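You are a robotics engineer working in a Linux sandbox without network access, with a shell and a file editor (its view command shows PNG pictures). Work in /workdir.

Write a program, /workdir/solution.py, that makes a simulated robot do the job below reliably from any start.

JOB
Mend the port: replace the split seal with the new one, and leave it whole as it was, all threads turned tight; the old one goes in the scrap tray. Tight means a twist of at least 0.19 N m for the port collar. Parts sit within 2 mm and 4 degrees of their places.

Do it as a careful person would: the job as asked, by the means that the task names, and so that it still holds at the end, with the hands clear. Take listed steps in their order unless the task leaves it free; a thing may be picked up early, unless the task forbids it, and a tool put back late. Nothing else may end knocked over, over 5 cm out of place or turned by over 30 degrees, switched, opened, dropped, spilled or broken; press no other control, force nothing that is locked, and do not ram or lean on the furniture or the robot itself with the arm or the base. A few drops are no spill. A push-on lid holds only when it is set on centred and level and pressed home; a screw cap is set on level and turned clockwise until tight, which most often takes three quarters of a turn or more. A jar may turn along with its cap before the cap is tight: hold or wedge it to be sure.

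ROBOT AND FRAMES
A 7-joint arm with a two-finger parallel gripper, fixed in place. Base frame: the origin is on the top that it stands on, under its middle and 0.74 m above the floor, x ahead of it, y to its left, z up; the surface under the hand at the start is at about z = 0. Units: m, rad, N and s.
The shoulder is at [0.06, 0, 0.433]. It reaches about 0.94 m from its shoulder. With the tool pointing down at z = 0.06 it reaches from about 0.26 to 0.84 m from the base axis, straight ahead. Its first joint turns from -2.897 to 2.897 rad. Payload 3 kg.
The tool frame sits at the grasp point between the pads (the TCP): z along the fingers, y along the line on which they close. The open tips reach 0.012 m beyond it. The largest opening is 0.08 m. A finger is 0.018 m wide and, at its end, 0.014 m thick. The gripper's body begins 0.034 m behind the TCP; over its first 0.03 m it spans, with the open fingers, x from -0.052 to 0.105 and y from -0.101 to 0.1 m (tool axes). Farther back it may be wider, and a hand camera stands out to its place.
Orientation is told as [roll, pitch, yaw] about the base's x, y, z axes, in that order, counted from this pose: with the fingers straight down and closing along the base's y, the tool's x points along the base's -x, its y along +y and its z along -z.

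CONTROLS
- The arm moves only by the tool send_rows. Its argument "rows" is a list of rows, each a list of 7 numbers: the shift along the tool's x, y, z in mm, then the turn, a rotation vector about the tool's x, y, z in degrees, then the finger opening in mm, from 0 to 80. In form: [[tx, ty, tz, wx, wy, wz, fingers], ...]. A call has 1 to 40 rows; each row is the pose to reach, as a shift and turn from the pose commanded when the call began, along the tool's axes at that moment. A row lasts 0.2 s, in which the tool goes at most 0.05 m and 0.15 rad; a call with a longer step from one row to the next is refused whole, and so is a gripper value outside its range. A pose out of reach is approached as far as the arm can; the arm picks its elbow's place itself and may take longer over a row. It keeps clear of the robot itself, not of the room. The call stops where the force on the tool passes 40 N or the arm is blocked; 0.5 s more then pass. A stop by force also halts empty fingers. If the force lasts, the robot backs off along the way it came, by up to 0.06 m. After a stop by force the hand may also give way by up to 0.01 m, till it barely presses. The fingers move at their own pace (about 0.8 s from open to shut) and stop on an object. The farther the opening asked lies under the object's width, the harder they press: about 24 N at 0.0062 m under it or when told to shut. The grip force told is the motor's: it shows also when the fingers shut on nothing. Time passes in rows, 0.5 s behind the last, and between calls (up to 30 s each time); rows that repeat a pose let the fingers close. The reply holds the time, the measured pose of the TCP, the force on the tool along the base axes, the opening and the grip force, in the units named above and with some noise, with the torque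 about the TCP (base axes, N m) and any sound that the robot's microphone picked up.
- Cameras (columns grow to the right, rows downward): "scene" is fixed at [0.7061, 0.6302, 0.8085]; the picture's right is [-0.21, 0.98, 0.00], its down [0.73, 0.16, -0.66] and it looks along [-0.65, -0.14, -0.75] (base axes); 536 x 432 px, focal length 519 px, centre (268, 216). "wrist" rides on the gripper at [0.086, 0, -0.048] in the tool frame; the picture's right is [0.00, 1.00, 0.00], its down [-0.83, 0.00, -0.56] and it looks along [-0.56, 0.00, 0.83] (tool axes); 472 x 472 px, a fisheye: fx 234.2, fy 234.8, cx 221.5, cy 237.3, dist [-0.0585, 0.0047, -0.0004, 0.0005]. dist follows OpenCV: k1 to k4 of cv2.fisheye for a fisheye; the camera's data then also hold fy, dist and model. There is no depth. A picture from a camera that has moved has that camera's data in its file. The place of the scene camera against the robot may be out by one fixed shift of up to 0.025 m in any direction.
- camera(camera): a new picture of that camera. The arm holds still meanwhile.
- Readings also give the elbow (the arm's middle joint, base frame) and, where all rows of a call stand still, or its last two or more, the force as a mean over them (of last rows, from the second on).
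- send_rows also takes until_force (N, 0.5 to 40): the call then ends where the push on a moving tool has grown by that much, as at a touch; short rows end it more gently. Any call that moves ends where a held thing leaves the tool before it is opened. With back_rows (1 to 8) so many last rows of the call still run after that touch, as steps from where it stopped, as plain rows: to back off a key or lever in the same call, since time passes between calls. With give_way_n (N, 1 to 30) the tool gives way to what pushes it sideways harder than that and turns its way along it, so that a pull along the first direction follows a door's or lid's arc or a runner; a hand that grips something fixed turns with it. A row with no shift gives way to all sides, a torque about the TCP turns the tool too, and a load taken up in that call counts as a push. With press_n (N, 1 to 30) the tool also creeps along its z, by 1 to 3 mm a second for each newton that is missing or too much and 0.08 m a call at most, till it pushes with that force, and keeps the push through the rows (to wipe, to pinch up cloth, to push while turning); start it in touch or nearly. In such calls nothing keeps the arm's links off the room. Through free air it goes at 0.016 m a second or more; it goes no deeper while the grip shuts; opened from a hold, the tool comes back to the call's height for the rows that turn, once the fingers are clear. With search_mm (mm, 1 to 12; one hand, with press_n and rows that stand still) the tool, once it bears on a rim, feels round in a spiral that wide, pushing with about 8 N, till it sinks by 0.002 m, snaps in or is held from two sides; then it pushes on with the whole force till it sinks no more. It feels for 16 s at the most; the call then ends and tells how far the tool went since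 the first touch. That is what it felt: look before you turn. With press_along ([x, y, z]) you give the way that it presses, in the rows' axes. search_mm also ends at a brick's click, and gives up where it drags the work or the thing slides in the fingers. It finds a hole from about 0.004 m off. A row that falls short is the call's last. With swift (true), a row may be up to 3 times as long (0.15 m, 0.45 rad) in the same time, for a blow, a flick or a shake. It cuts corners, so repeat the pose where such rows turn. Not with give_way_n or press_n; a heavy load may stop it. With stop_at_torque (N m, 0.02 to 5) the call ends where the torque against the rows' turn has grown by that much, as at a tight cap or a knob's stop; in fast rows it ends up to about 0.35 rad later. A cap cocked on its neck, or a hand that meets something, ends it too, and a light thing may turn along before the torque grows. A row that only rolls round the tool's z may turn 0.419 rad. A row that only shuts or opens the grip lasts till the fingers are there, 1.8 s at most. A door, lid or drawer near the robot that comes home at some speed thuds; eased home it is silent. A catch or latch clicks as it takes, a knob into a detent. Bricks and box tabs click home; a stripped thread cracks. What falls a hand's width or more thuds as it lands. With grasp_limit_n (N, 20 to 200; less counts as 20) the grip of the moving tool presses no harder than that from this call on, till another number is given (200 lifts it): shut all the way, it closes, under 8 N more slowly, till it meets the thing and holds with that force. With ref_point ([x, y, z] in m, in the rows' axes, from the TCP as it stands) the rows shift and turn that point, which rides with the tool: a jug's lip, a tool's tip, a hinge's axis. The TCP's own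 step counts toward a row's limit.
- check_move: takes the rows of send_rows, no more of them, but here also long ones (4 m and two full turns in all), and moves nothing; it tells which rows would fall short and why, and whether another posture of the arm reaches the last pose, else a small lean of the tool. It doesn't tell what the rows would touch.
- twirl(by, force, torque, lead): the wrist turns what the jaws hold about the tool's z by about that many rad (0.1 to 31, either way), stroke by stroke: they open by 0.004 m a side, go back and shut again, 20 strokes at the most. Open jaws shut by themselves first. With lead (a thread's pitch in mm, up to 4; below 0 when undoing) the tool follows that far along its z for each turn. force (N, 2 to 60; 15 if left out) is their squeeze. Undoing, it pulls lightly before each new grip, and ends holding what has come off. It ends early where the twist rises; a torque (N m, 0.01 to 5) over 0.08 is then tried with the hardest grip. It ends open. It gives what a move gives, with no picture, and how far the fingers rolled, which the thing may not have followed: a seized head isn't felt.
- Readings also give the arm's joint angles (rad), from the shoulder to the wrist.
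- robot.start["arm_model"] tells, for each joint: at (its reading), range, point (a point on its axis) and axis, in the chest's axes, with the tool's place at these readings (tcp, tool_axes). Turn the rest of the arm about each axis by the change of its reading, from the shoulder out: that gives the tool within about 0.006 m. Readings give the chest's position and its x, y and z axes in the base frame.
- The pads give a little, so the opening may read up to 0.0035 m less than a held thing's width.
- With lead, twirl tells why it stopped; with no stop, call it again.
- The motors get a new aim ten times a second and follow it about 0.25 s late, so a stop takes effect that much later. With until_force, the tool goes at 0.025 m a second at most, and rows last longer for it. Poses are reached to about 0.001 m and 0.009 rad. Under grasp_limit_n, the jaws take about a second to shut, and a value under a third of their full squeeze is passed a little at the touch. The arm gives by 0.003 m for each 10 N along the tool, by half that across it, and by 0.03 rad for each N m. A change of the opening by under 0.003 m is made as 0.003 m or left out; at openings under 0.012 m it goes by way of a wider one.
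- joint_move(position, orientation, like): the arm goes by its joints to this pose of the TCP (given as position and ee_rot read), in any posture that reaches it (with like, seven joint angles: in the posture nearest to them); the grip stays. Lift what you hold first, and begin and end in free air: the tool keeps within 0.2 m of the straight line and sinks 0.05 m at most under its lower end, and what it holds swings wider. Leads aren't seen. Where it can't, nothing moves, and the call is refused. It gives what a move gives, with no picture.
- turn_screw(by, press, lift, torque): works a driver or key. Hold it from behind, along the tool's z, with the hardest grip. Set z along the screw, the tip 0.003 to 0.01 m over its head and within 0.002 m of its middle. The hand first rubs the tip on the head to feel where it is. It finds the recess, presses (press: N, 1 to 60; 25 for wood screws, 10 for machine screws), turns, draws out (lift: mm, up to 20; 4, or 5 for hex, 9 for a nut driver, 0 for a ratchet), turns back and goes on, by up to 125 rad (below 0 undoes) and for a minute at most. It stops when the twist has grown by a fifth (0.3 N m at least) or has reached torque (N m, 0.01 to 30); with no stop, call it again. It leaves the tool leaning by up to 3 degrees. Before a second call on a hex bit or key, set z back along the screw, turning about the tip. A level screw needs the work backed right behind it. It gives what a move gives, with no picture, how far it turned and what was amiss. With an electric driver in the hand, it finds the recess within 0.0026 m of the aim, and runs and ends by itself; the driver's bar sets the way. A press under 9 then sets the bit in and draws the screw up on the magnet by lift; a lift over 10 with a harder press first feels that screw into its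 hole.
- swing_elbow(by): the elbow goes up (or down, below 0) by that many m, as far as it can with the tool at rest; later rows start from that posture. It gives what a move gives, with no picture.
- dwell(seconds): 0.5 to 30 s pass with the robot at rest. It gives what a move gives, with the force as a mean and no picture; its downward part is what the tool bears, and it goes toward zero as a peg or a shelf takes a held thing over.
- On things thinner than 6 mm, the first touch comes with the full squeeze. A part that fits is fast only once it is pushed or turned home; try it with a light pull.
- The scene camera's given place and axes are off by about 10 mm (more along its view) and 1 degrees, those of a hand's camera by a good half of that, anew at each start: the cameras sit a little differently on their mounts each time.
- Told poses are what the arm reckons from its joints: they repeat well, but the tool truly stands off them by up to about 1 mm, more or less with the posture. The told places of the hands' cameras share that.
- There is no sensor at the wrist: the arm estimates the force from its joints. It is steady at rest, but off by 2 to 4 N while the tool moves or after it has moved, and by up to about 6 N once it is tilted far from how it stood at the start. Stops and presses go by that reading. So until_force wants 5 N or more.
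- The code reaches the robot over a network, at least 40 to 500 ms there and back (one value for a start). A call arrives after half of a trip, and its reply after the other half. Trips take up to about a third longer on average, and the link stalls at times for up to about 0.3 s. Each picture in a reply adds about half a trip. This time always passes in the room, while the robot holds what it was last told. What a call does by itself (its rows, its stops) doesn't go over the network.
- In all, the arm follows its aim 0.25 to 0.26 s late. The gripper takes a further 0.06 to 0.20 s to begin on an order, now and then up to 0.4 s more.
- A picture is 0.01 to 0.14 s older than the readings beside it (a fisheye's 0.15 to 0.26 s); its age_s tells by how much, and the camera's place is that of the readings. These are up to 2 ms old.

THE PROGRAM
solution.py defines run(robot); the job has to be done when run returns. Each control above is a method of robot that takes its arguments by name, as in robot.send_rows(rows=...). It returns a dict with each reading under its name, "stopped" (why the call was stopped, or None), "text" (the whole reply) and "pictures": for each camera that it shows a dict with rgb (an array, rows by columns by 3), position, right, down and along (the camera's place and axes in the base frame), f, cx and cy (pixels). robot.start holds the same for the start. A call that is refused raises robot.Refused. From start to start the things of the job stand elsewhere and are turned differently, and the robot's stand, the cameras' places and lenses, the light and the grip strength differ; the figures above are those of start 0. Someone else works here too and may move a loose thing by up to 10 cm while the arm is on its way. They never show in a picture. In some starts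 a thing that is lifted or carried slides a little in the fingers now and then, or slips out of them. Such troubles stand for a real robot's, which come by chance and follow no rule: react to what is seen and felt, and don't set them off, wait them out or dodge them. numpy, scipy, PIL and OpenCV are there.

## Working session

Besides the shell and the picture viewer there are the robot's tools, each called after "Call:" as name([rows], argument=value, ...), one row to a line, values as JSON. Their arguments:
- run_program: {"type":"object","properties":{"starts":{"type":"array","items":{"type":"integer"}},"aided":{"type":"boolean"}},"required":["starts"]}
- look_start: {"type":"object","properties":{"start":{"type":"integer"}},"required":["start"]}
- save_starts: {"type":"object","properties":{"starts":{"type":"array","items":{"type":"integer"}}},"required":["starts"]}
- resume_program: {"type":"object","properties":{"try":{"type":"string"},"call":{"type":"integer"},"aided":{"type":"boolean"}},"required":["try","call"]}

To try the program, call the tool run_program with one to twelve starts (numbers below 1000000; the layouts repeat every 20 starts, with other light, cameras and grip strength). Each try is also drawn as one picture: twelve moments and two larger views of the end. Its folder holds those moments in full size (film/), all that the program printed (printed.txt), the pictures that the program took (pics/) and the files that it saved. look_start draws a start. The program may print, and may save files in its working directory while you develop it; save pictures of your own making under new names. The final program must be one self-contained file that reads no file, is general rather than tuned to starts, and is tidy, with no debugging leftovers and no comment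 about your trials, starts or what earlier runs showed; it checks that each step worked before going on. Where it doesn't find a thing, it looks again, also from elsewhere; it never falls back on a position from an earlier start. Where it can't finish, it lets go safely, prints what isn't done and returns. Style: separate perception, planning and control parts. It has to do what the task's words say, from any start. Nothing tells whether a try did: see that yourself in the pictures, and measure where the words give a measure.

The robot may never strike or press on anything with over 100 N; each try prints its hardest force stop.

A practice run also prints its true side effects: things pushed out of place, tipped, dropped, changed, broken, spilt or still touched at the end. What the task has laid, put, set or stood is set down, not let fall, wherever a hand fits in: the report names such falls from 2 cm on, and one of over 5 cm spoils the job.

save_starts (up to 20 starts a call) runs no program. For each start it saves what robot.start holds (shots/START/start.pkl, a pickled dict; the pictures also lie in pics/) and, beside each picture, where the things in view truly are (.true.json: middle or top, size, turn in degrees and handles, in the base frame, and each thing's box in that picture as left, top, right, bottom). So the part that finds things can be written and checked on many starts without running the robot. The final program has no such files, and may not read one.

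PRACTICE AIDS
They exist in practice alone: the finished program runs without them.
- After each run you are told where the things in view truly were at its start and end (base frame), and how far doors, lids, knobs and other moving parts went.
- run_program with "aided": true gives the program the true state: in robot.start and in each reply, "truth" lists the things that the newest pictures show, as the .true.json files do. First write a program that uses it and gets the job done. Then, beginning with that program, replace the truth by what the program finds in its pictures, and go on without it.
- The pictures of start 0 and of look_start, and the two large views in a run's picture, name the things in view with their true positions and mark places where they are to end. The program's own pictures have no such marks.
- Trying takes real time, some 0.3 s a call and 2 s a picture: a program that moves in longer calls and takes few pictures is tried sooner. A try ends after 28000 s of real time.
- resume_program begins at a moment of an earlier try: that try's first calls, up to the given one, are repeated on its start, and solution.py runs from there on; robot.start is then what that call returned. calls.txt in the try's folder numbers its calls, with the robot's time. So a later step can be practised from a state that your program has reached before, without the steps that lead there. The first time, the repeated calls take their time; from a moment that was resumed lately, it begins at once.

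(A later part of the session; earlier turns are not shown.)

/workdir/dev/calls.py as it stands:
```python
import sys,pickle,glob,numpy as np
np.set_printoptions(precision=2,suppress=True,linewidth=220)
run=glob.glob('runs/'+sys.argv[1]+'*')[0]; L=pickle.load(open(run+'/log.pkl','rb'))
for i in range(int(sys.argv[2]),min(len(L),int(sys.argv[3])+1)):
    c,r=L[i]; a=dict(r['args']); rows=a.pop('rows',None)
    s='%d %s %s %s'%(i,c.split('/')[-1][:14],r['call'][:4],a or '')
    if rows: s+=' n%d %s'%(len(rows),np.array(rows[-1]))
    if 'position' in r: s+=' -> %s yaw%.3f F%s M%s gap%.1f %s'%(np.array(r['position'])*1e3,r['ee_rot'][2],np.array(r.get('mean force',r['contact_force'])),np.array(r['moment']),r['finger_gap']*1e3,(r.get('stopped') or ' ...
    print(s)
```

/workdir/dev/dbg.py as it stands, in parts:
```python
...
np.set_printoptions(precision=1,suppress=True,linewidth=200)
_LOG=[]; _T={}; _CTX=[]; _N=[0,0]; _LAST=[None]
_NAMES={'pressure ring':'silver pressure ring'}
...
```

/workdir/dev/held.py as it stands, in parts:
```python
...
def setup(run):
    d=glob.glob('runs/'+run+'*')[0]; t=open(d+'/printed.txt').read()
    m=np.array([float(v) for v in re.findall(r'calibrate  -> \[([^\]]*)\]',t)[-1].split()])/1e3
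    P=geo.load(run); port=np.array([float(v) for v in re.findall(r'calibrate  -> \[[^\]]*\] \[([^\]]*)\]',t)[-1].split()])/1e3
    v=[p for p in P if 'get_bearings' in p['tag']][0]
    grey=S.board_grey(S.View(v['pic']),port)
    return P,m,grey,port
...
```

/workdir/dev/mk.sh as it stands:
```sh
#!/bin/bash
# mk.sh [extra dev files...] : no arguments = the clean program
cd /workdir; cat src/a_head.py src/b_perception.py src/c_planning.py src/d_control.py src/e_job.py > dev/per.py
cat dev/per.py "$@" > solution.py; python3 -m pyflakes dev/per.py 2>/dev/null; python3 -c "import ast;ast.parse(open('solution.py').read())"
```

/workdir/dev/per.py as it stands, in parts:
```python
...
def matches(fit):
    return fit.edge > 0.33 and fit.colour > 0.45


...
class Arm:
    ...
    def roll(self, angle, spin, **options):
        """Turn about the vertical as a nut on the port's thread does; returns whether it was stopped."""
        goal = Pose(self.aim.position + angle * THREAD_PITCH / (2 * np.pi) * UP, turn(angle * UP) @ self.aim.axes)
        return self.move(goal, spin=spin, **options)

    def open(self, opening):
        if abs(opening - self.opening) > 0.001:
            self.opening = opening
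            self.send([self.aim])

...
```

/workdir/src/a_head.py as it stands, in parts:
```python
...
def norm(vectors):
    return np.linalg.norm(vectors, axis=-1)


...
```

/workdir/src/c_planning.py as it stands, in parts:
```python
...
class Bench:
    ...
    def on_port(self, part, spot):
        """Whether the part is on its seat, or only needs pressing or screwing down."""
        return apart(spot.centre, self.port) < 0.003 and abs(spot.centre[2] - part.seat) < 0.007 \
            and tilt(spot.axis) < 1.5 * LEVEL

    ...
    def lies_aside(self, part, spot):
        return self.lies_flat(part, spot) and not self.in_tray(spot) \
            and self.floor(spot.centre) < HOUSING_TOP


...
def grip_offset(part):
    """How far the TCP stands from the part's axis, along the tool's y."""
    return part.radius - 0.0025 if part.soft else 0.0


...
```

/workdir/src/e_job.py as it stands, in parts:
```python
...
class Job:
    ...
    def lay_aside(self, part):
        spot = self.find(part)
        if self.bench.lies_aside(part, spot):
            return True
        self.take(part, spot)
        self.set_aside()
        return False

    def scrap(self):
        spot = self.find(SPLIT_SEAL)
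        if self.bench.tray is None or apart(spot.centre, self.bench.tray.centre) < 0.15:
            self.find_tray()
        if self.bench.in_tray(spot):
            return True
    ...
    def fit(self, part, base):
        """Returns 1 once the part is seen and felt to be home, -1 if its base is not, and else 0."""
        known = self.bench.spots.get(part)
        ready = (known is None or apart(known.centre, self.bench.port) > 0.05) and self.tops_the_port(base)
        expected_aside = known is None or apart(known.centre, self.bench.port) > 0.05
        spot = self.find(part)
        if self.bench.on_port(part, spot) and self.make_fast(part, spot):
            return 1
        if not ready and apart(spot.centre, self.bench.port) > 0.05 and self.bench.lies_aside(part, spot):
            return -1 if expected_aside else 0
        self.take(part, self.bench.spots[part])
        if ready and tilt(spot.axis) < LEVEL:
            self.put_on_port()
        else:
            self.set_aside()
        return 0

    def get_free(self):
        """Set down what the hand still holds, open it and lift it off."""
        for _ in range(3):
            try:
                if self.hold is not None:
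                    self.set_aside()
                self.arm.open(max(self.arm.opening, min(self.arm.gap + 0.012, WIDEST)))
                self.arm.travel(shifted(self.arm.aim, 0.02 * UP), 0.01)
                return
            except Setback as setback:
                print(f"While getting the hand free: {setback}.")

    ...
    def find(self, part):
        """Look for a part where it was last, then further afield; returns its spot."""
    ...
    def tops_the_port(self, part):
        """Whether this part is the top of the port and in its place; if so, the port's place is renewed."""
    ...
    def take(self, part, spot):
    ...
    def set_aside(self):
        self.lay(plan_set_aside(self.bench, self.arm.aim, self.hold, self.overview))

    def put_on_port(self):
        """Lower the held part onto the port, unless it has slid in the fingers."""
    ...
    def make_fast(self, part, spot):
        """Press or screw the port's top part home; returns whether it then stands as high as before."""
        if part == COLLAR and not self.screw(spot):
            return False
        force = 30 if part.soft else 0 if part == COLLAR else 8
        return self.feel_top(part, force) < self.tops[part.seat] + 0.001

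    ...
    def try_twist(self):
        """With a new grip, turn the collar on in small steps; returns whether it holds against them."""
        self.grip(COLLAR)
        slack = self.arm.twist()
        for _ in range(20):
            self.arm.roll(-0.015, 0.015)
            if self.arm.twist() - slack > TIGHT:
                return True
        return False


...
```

View /workdir/dev/v.png

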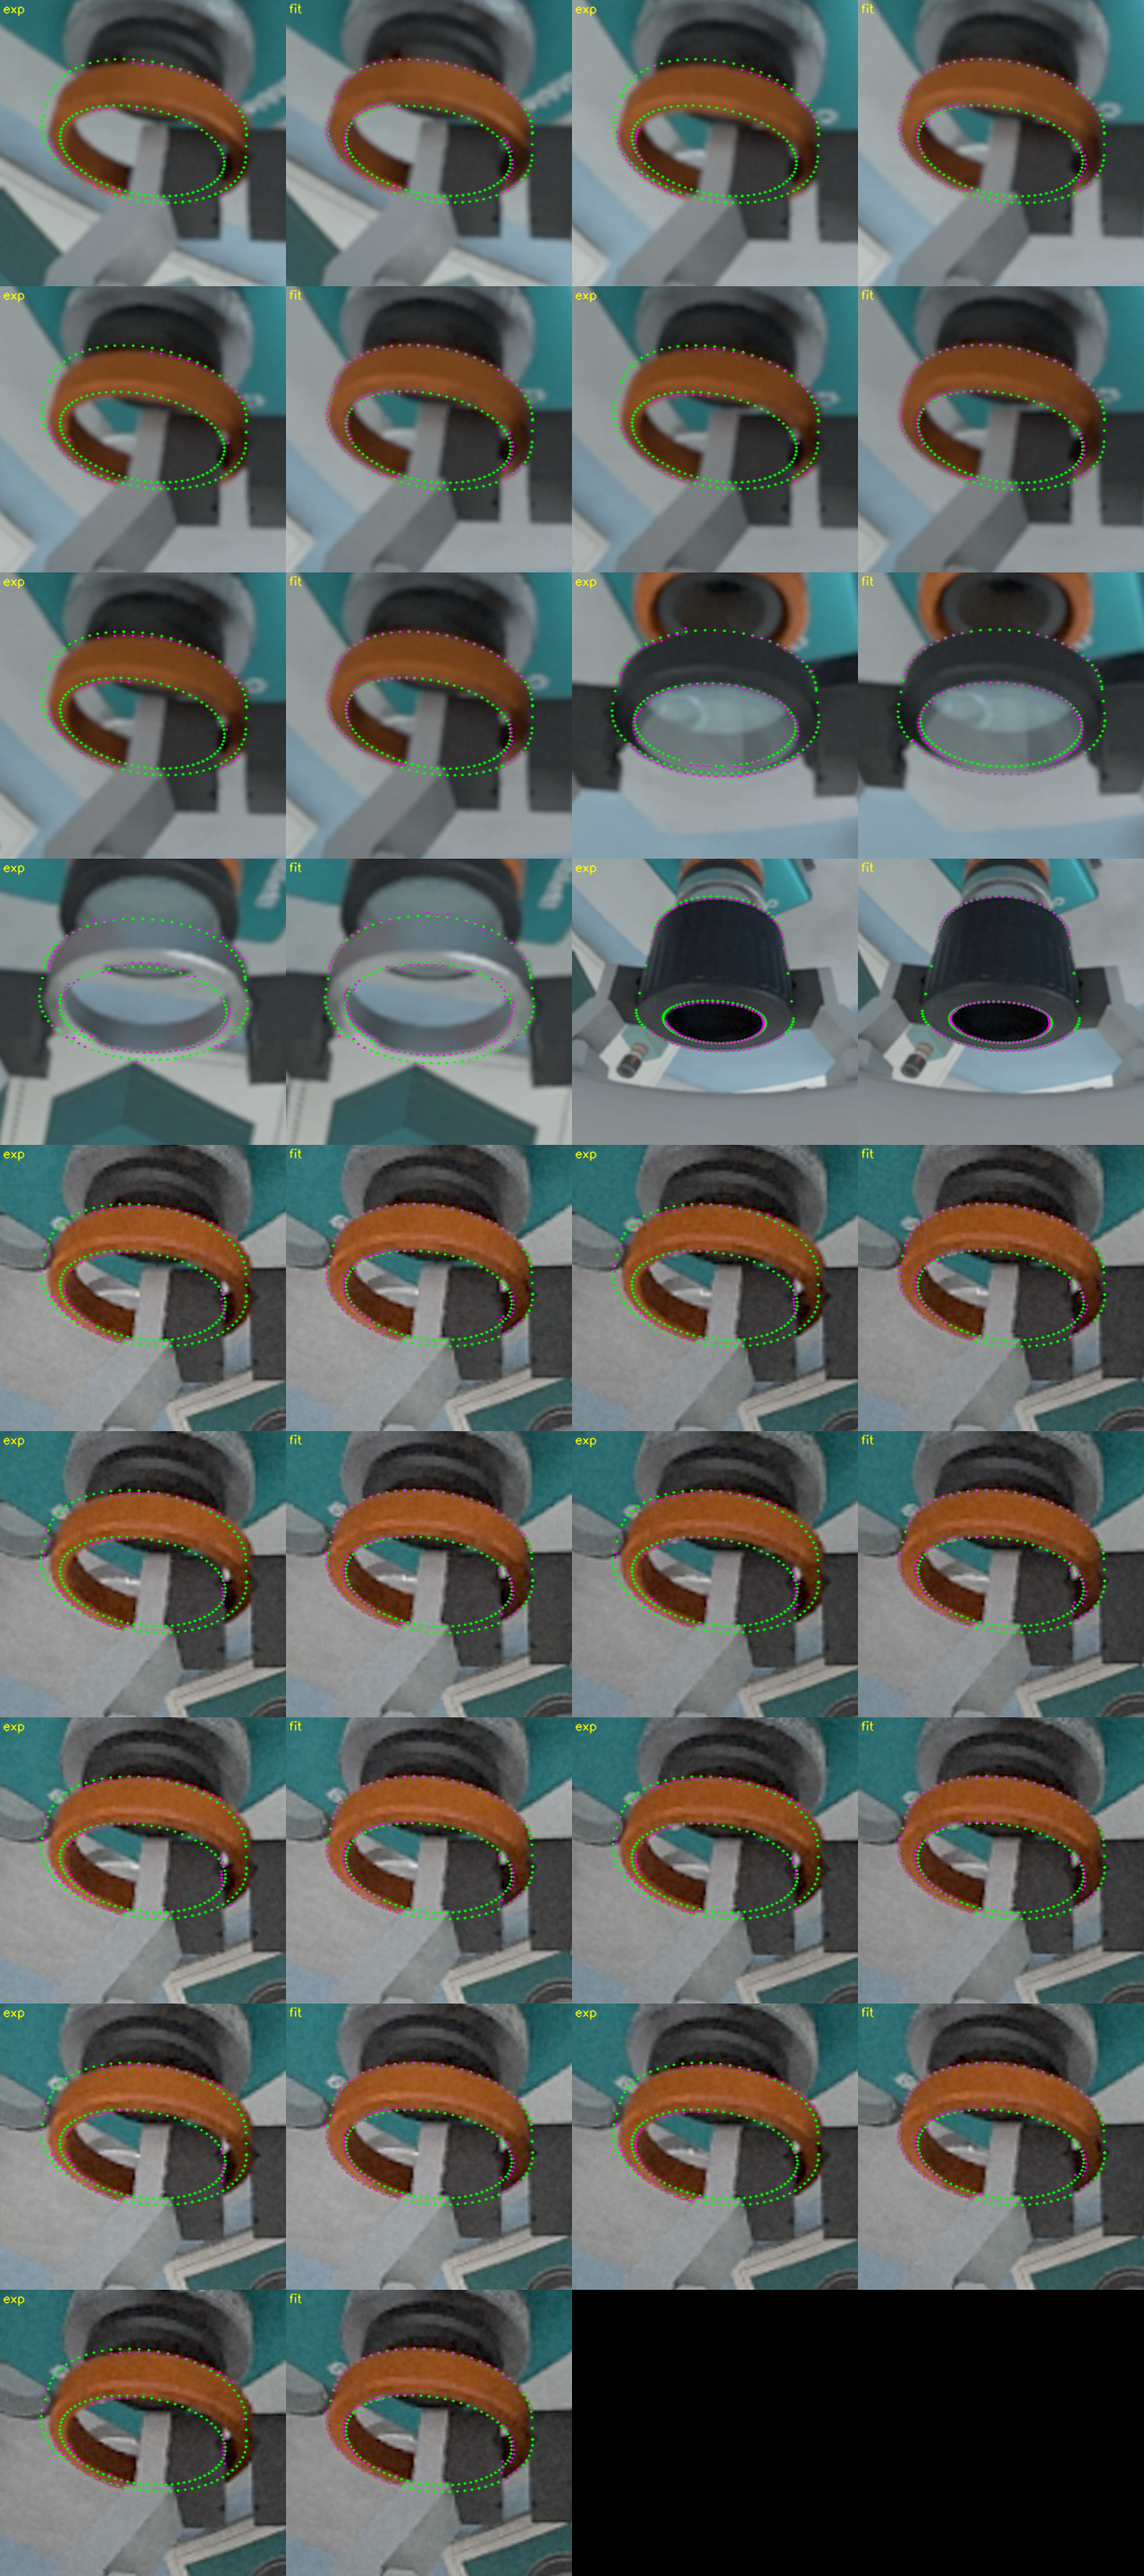

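```bash
cd /workdir && ls -la --time-style=full-iso runs/024_start6 runs/024_start4 | cut -c30-100; ls -la --time-style=full-iso runs/024_start6/pics | sed -n '4p;60p;$p'; python3 dev/calls.py 024_start6 500 545 | cut -c1-210; sed -n '1,12p' runs/024_start6/calls.txt | cut -c1-150
```

```text
 4096 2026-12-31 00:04:14.953199584 +0000 .
 4096 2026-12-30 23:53:29.201172347 +0000 ..
11422 1970-01-01 00:00:00.000000000 +0000 calls.txt
 4096 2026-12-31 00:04:14.901199582 +0000 film
20013 1970-01-01 00:00:00.000000000 +0000 film.png
97351 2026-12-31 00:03:58.553198892 +0000 log.pkl
12288 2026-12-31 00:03:49.040483179 +0000 pics
20275 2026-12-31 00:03:58.553198892 +0000 printed.txt
65627 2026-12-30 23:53:29.205578559 +0000 solution.py



 4096 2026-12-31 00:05:17.153202207 +0000 .
 4096 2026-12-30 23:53:29.201172347 +0000 ..
11581 1970-01-01 00:00:00.000000000 +0000 calls.txt
 4096 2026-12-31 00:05:17.097202205 +0000 film
02254 1970-01-01 00:00:00.000000000 +0000 film.png
57149 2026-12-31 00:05:02.613201594 +0000 log.pkl
 4096 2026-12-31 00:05:01.033783363 +0000 pics
17462 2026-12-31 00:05:02.613201594 +0000 printed.txt
65627 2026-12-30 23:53:29.092514458 +0000 solution.py
-rw-r--r-- 1 agent agent    197 1970-01-01 00:00:00.000000000 +0000 000_scene.json
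-rw-r--r-- 1 agent agent    277 1970-01-01 00:00:00.000000000 +0000 209_wrist.json
-rw-r--r-- 1 agent agent 243061 1970-01-01 00:00:00.000000000 +0000 609_wrist.png
500 make_fast:port send  n2 [ 0.47  0.05  0.    0.05 -0.04 -8.49 65.6 ] -> [520.  240.  138.6] yaw2.768 F[ 0.1 -0.5  0.1] M[-0.03 -0.05 -0.04] gap66.1 
501 make_fast:port send  n1 [ 0.04  0.11 16.82 -0.   -0.05  0.08 65.6 ] -> [520.1 239.8 121.4] yaw2.766 F[-0.2 -1.4  1.4] M[ 0.07  0.08 -0.04] gap66.1 
502 feel send {'until_force': 5} n16 [-0.04  0.03 31.89  0.   -0.   -0.   65.6 ] -> [520.1 239.6  89.9] yaw2.766 F[ 0.5 -0.9  1.3] M[ 0.07  0.15 -0.08] gap66.1 
503 make_fast:port send {'grasp_limit_n': 30} n2 [0. 0. 0. 0. 0. 0. 0.] -> [520.1 239.4  89.9] yaw2.766 F[ 0.75 -1.09  0.54] M[ 0.11  0.1  -0.06] gap50.9 
504 make_fast:port send {'stop_at_torque': 0.28} n16 [ -0.    -0.     0.72  -0.14  -0.14 171.89   0.  ] -> [520.2 239.4  89.4] yaw-0.236 F[0.2 0.2 0.6] M[-0.16  0.07 -0.06] gap50.9 
505 make_fast:port send  n1 [ 0.   0.   0.   0.   0.   0.  64.6] -> [520.3 239.9  89. ] yaw-0.236 F[ 0.49 -0.26 -0.17] M[ 0.06  0.1  -0.04] gap65.0 
506 make_fast:port send  n8 [   0.      0.      0.      0.14    0.14 -171.85   64.6 ] -> [520.  240.2  89.3] yaw2.770 F[-0.8 -0.7 -0.5] M[ 0.1  -0.04 -0.07] gap65.0 
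507 make_fast:port send {'grasp_limit_n': 30} n2 [0. 0. 0. 0. 0. 0. 0.] -> [520.1 240.2  89.3] yaw2.765 F[-0.83 -0.44  0.31] M[ 0.05 -0.06 -0.05] gap50.2 
508 make_fast:port send {'stop_at_torque': 0.28} n16 [ -0.    -0.     0.72  -0.14  -0.14 171.89   0.  ] -> [519.8 240.1  88.6] yaw-0.234 F[ 0.1  1.4 -0.2] M[-0.04  0.   -0.13] gap50.2 
509 make_fast:port send  n1 [ 0.   0.   0.   0.   0.   0.  64.6] -> [519.9 239.6  88.8] yaw-0.235 F[-0.34  0.3   0.11] M[-0.02 -0.04 -0.08] gap65.0 
510 make_fast:port send  n8 [   0.      0.      0.      0.14    0.14 -171.89   64.6 ] -> [520.2 240.   88.3] yaw2.768 F[ 0.  -0.1  1.4] M[ 0.    0.15 -0.07] gap65.0 
511 make_fast:port send {'grasp_limit_n': 30} n2 [0. 0. 0. 0. 0. 0. 0.] -> [520.4 239.9  88.3] yaw2.765 F[-0.35  0.72  1.07] M[-0.08  0.07 -0.08] gap50.9 
512 make_fast:port send {'stop_at_torque': 0.28} n16 [ -0.    -0.     0.72  -0.14  -0.14 171.89   0.  ] -> [519.9 239.9  87.5] yaw-0.239 F[ 0.7  0.1 -0.9] M[-0.01  0.18  0.  ] gap50.9 
513 make_fast:port send  n1 [ 0.   0.   0.   0.   0.   0.  64.6] -> [519.9 239.8  87.5] yaw-0.239 F[ 1.05 -0.15 -0.74] M[-0.01  0.17 -0.01] gap65.0 
514 make_fast:port send  n8 [   0.      0.      0.      0.14    0.14 -171.89   64.6 ] -> [520.2 240.2  88. ] yaw2.766 F[ 1.2 -1.  -0.4] M[ 0.06  0.17 -0.1 ] gap65.0 
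515 make_fast:port send {'grasp_limit_n': 30} n2 [0. 0. 0. 0. 0. 0. 0.] -> [520.2 240.   87.9] yaw2.763 F[ 0.38 -1.01  0.08] M[ 0.07  0.1  -0.02] gap50.9 
516 make_fast:port send {'stop_at_torque': 0.28} n16 [ -0.    -0.     0.72  -0.14  -0.14 171.89   0.  ] -> [520.2 239.7  87.3] yaw-0.236 F[-1.   1.   0.4] M[-0.24  0.01 -0.1 ] gap50.9 
517 make_fast:port send  n1 [ 0.   0.   0.   0.   0.   0.  64.6] -> [520.2 239.7  87.2] yaw-0.236 F[-0.16  0.74 -0.06] M[-0.16  0.09 -0.1 ] gap65.0 
518 make_fast:port send  n8 [   0.      0.      0.      0.14    0.14 -171.89   64.6 ] -> [520.5 239.9  87. ] yaw2.773 F[-0.7 -0.1 -0.2] M[ 0.02 -0.04 -0.14] gap65.0 
519 make_fast:port send {'grasp_limit_n': 30} n2 [0. 0. 0. 0. 0. 0. 0.] -> [519.7 240.1  86.9] yaw2.765 F[ 0.91  0.64 -1.53] M[ 0.11  0.22 -0.06] gap50.2 
520 make_fast:port send {'stop_at_torque': 0.28} n16 [ -0.    -0.     0.72  -0.14  -0.14 171.89   0.  ] -> [520.  239.7  86.5] yaw-0.239 F[0.2 0.5 0.4] M[-0.19  0.01 -0.02] gap50.2 
521 make_fast:port send  n1 [ 0.   0.   0.   0.   0.   0.  64.6] -> [519.9 239.6  86.5] yaw-0.239 F[0.12 0.01 0.23] M[-0.1  0.   0. ] gap64.2 
522 make_fast:port send  n8 [   0.      0.      0.      0.14    0.14 -171.89   64.6 ] -> [520.2 239.8  86.5] yaw2.768 F[ 0.9 -0.1 -1.2] M[-0.07  0.1  -0.03] gap64.2 
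523 make_fast:port send {'grasp_limit_n': 30} n2 [0. 0. 0. 0. 0. 0. 0.] -> [520.3 239.7  86.6] yaw2.763 F[ 0.07 -0.16 -1.04] M[-0.11  0.04 -0.05] gap50.9 
524 make_fast:port send {'stop_at_torque': 0.28} n40 [ -0.    -0.     0.72  -0.14  -0.14 171.89   0.  ] -> [519.4 240.   85.8] yaw-0.238 F[-2.9 -0.3 -0.7] M[-0.27  0.16 -0.02] gap50.9 
525 make_fast:port send  n1 [ 0.   0.   0.   0.   0.   0.  64.6] -> [519.7 239.7  85.8] yaw-0.237 F[-0.55  0.14 -0.71] M[ 0.    0.16 -0.06] gap65.0 
526 make_fast:port send  n8 [   0.      0.      0.      0.14    0.14 -171.89   64.6 ] -> [519.9 240.4  85.7] yaw2.773 F[ 0.6 -0.2 -1.6] M[-0.1   0.02  0.01] gap65.0 
527 make_fast:port send {'grasp_limit_n': 30} n2 [0. 0. 0. 0. 0. 0. 0.] -> [520.  240.   85.8] yaw2.767 F[ 0.86 -1.1  -1.48] M[-0.01  0.04  0.03] gap50.5 
528 make_fast:port send {'stop_at_torque': 0.28} n40 [ -0.    -0.     0.72  -0.14  -0.14 171.89   0.  ] -> [519.8 241.1  85.7] yaw1.878 F[-1.8  1.7  1.4] M[ 0.05 -0.08 -0.25] gap50.2 stopped in row 14: the
529 make_fast:port send  n1 [ 0.   0.   0.   0.   0.   0.  64.6] -> [520.2 240.1  85.5] yaw1.878 F[-1.25  0.35  0.48] M[ 0.   -0.04 -0.1 ] gap64.2 
530 make_fast:port send  n3 [  0.     0.     0.    -0.1    0.   -50.79  64.6 ] -> [520.4 240.5  85.5] yaw2.772 F[ 0.  -0.6 -0.4] M[ 0.12  0.05 -0.14] gap64.2 
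531 try_twist send {'grasp_limit_n': 30} n2 [0. 0. 0. 0. 0. 0. 0.] -> [520.3 240.4  85.5] yaw2.765 F[-0.18 -0.84 -0.06] M[ 0.13  0.06 -0.13] gap50.9 
532 try_twist send  n2 [0.   0.   0.   0.   0.   0.86 0.  ] -> [520.3 240.5  85.5] yaw2.754 F[ 0.1 -0.3 -0.8] M[0.05 0.14 0.03] gap50.9 
533 try_twist send  n2 [0.   0.   0.   0.   0.   0.86 0.  ] -> [520.2 240.4  85.5] yaw2.747 F[ 0.1 -1.5 -0.6] M[0.09 0.15 0.1 ] gap50.9 
534 try_twist send  n2 [ 0.   -0.    0.    0.    0.    0.86  0.  ] -> [520.  240.2  85.5] yaw2.731 F[ 1.5 -1.4 -1. ] M[0.09 0.31 0.17] gap50.9 
535 try_twist send  n2 [0.   0.   0.   0.   0.   0.86 0.  ] -> [520.  240.2  85.5] yaw2.726 F[ 0.9 -1.8 -1.5] M[0.1  0.2  0.28] gap50.9 
536 try_twist send  n2 [0.   0.   0.   0.   0.   0.86 0.  ] -> [520.1 240.1  85.5] yaw2.721 F[ 0.7 -2.3 -0.8] M[0.09 0.17 0.83] gap50.9 
537 make_fast:port send  n1 [ 0.   0.   0.   0.   0.   0.  64.6] -> [520.1 240.2  85.5] yaw2.691 F[ 0.2  -0.72 -0.76] M[-0.06  0.   -0.07] gap65.0 
538 make_fast:port send  n1 [ 0.    0.    0.   -0.01  0.   -4.3  64.6 ] -> [520.1 240.2  85.3] yaw2.768 F[ 0.9 -0.3  0.5] M[-0.04  0.02 -0.1 ] gap65.0 
539 make_fast:port send  n4 [ -0.06   0.   -32.     0.     0.    -0.    64.6 ] -> [520.1 239.9 117.2] yaw2.766 F[ 0.9  1.3 -1.3] M[-0.21  0.12 -0.07] gap65.0 
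540 feel_top:port  send  n1 [ 0.  0.  0.  0.  0.  0. 26.] -> [520.1 239.9 116.9] yaw2.766 F[ 0.81  1.18 -1.29] M[-0.2   0.11 -0.07] gap25.8 
541 feel_top:port  send  n1 [-0.   -0.   -3.81 -0.    0.   -0.   26.  ] -> [520.  239.9 121.7] yaw2.766 F[-0.4  0.2 -0.6] M[-0.07  0.03 -0.14] gap25.8 
542 feel_top:port  send  n1 [ 0.3   0.57  0.16 -0.08  0.04 -6.55 26.  ] -> [520.2 239.8 121.5] yaw2.878 F[-1.1 -0.8 -0.3] M[ 0.02  0.02 -0.14] gap25.8 
543 feel send {'until_force': 5} n10 [ 0.  0. 19.  0.  0.  0. 26.] -> [520.3 239.7 105.5] yaw2.876 F[-0.4 -0.3  0.6] M[ 0.06 -0.01 -0.02] gap25.8 stopped in row 10: the
544 feel_top:port  send  n3 [  0.   0. -15.   0.   0.   0.  26.] -> [520.3 239.5 120.3] yaw2.876 F[ 0.8 -0.1 -0.3] M[-0.09  0.12 -0.14] gap25.8 
545 find:split sea send  n3 [111.13 -27.4    0.02  -0.05  -0.    -0.22  26.  ] -> [634.4 236.9 120.3] yaw2.887 F[-1.4  0.9  0.5] M[-0.17 -0.17  0.03] gap25.8 
1 1.1 s send_rows
2 2.3 s dwell
3 2.5 s camera
4 5.0 s send_rows
5 6.1 s dwell
6 6.3 s camera
7 7.6 s send_rows
8 9.3 s send_rows
9 10.4 s dwell
10 10.6 s camera
11 12.5 s send_rows
12 13.3 s send_rows
```

```bash
cd /workdir && python3 - <<'EOF'
p='src/c_planning.py'; s=open(p).read()
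s=s.replace('''    return part.radius - 0.0025 if part.soft else 0.0''','''    return part.radius - 0.0033 if part.soft else 0.0''')
open(p,'w').write(s)
p='src/e_job.py'; s=open(p).read()
old=s[s.index('        known = self.bench.spots.get(part)\n        ready'):s.index('    def get_free')]
new='''        spot = self.find(part)
        if self.bench.on_port(part, spot) and self.make_fast(part, spot):
            return 1
        square_grip = self.bench.lies_aside(part, spot)
        self.take(part, spot)
        if square_grip and self.tops_the_port(base):
            self.put_on_port()
            return 0
        self.set_aside()
        return -1 if square_grip else 0

'''
s=s.replace(old,new)
s=s.replace('''        if not matches(fit) or norm(np.cross(off, sight)) > 0.0012 or abs(off @ sight) > 0.004 \\
                or norm(np.cross(fit.spot.axis, expected.axis)) > 0.06:''','''        if fit.edge < 0.25 or norm(np.cross(off, sight)) > 0.002 or abs(off @ sight) > 0.005 \\
                or norm(np.cross(fit.spot.axis, expected.axis)) > 0.1:''')
s=s.replace('''        for _ in range(20):
            self.arm.roll(-0.015, 0.015)''','''        for _ in range(30):
            self.arm.roll(-0.008, 0.01)''')
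open(p,'w').write(s)
p='dev/dbg.py'; s=open(p).read()
s=s.replace("_LOG=[];","""import builtins as _bi
_TF=open('trace.txt','w')
def print(*a):
    _bi.print(*a,file=_TF); _TF.flush()
    if not str(a[0]).startswith((' ','[')): _bi.print(*a)
_LOG=[];""")
open(p,'w').write(s)
EOF
sed -i "s#t=open(d+'/printed.txt').read()#t=open((glob.glob(d+'/trace.txt')+[d+'/printed.txt'])[0]).read()#" dev/held.py
dev/mk.sh dev/dbg.py
```

```text
(no output)
```

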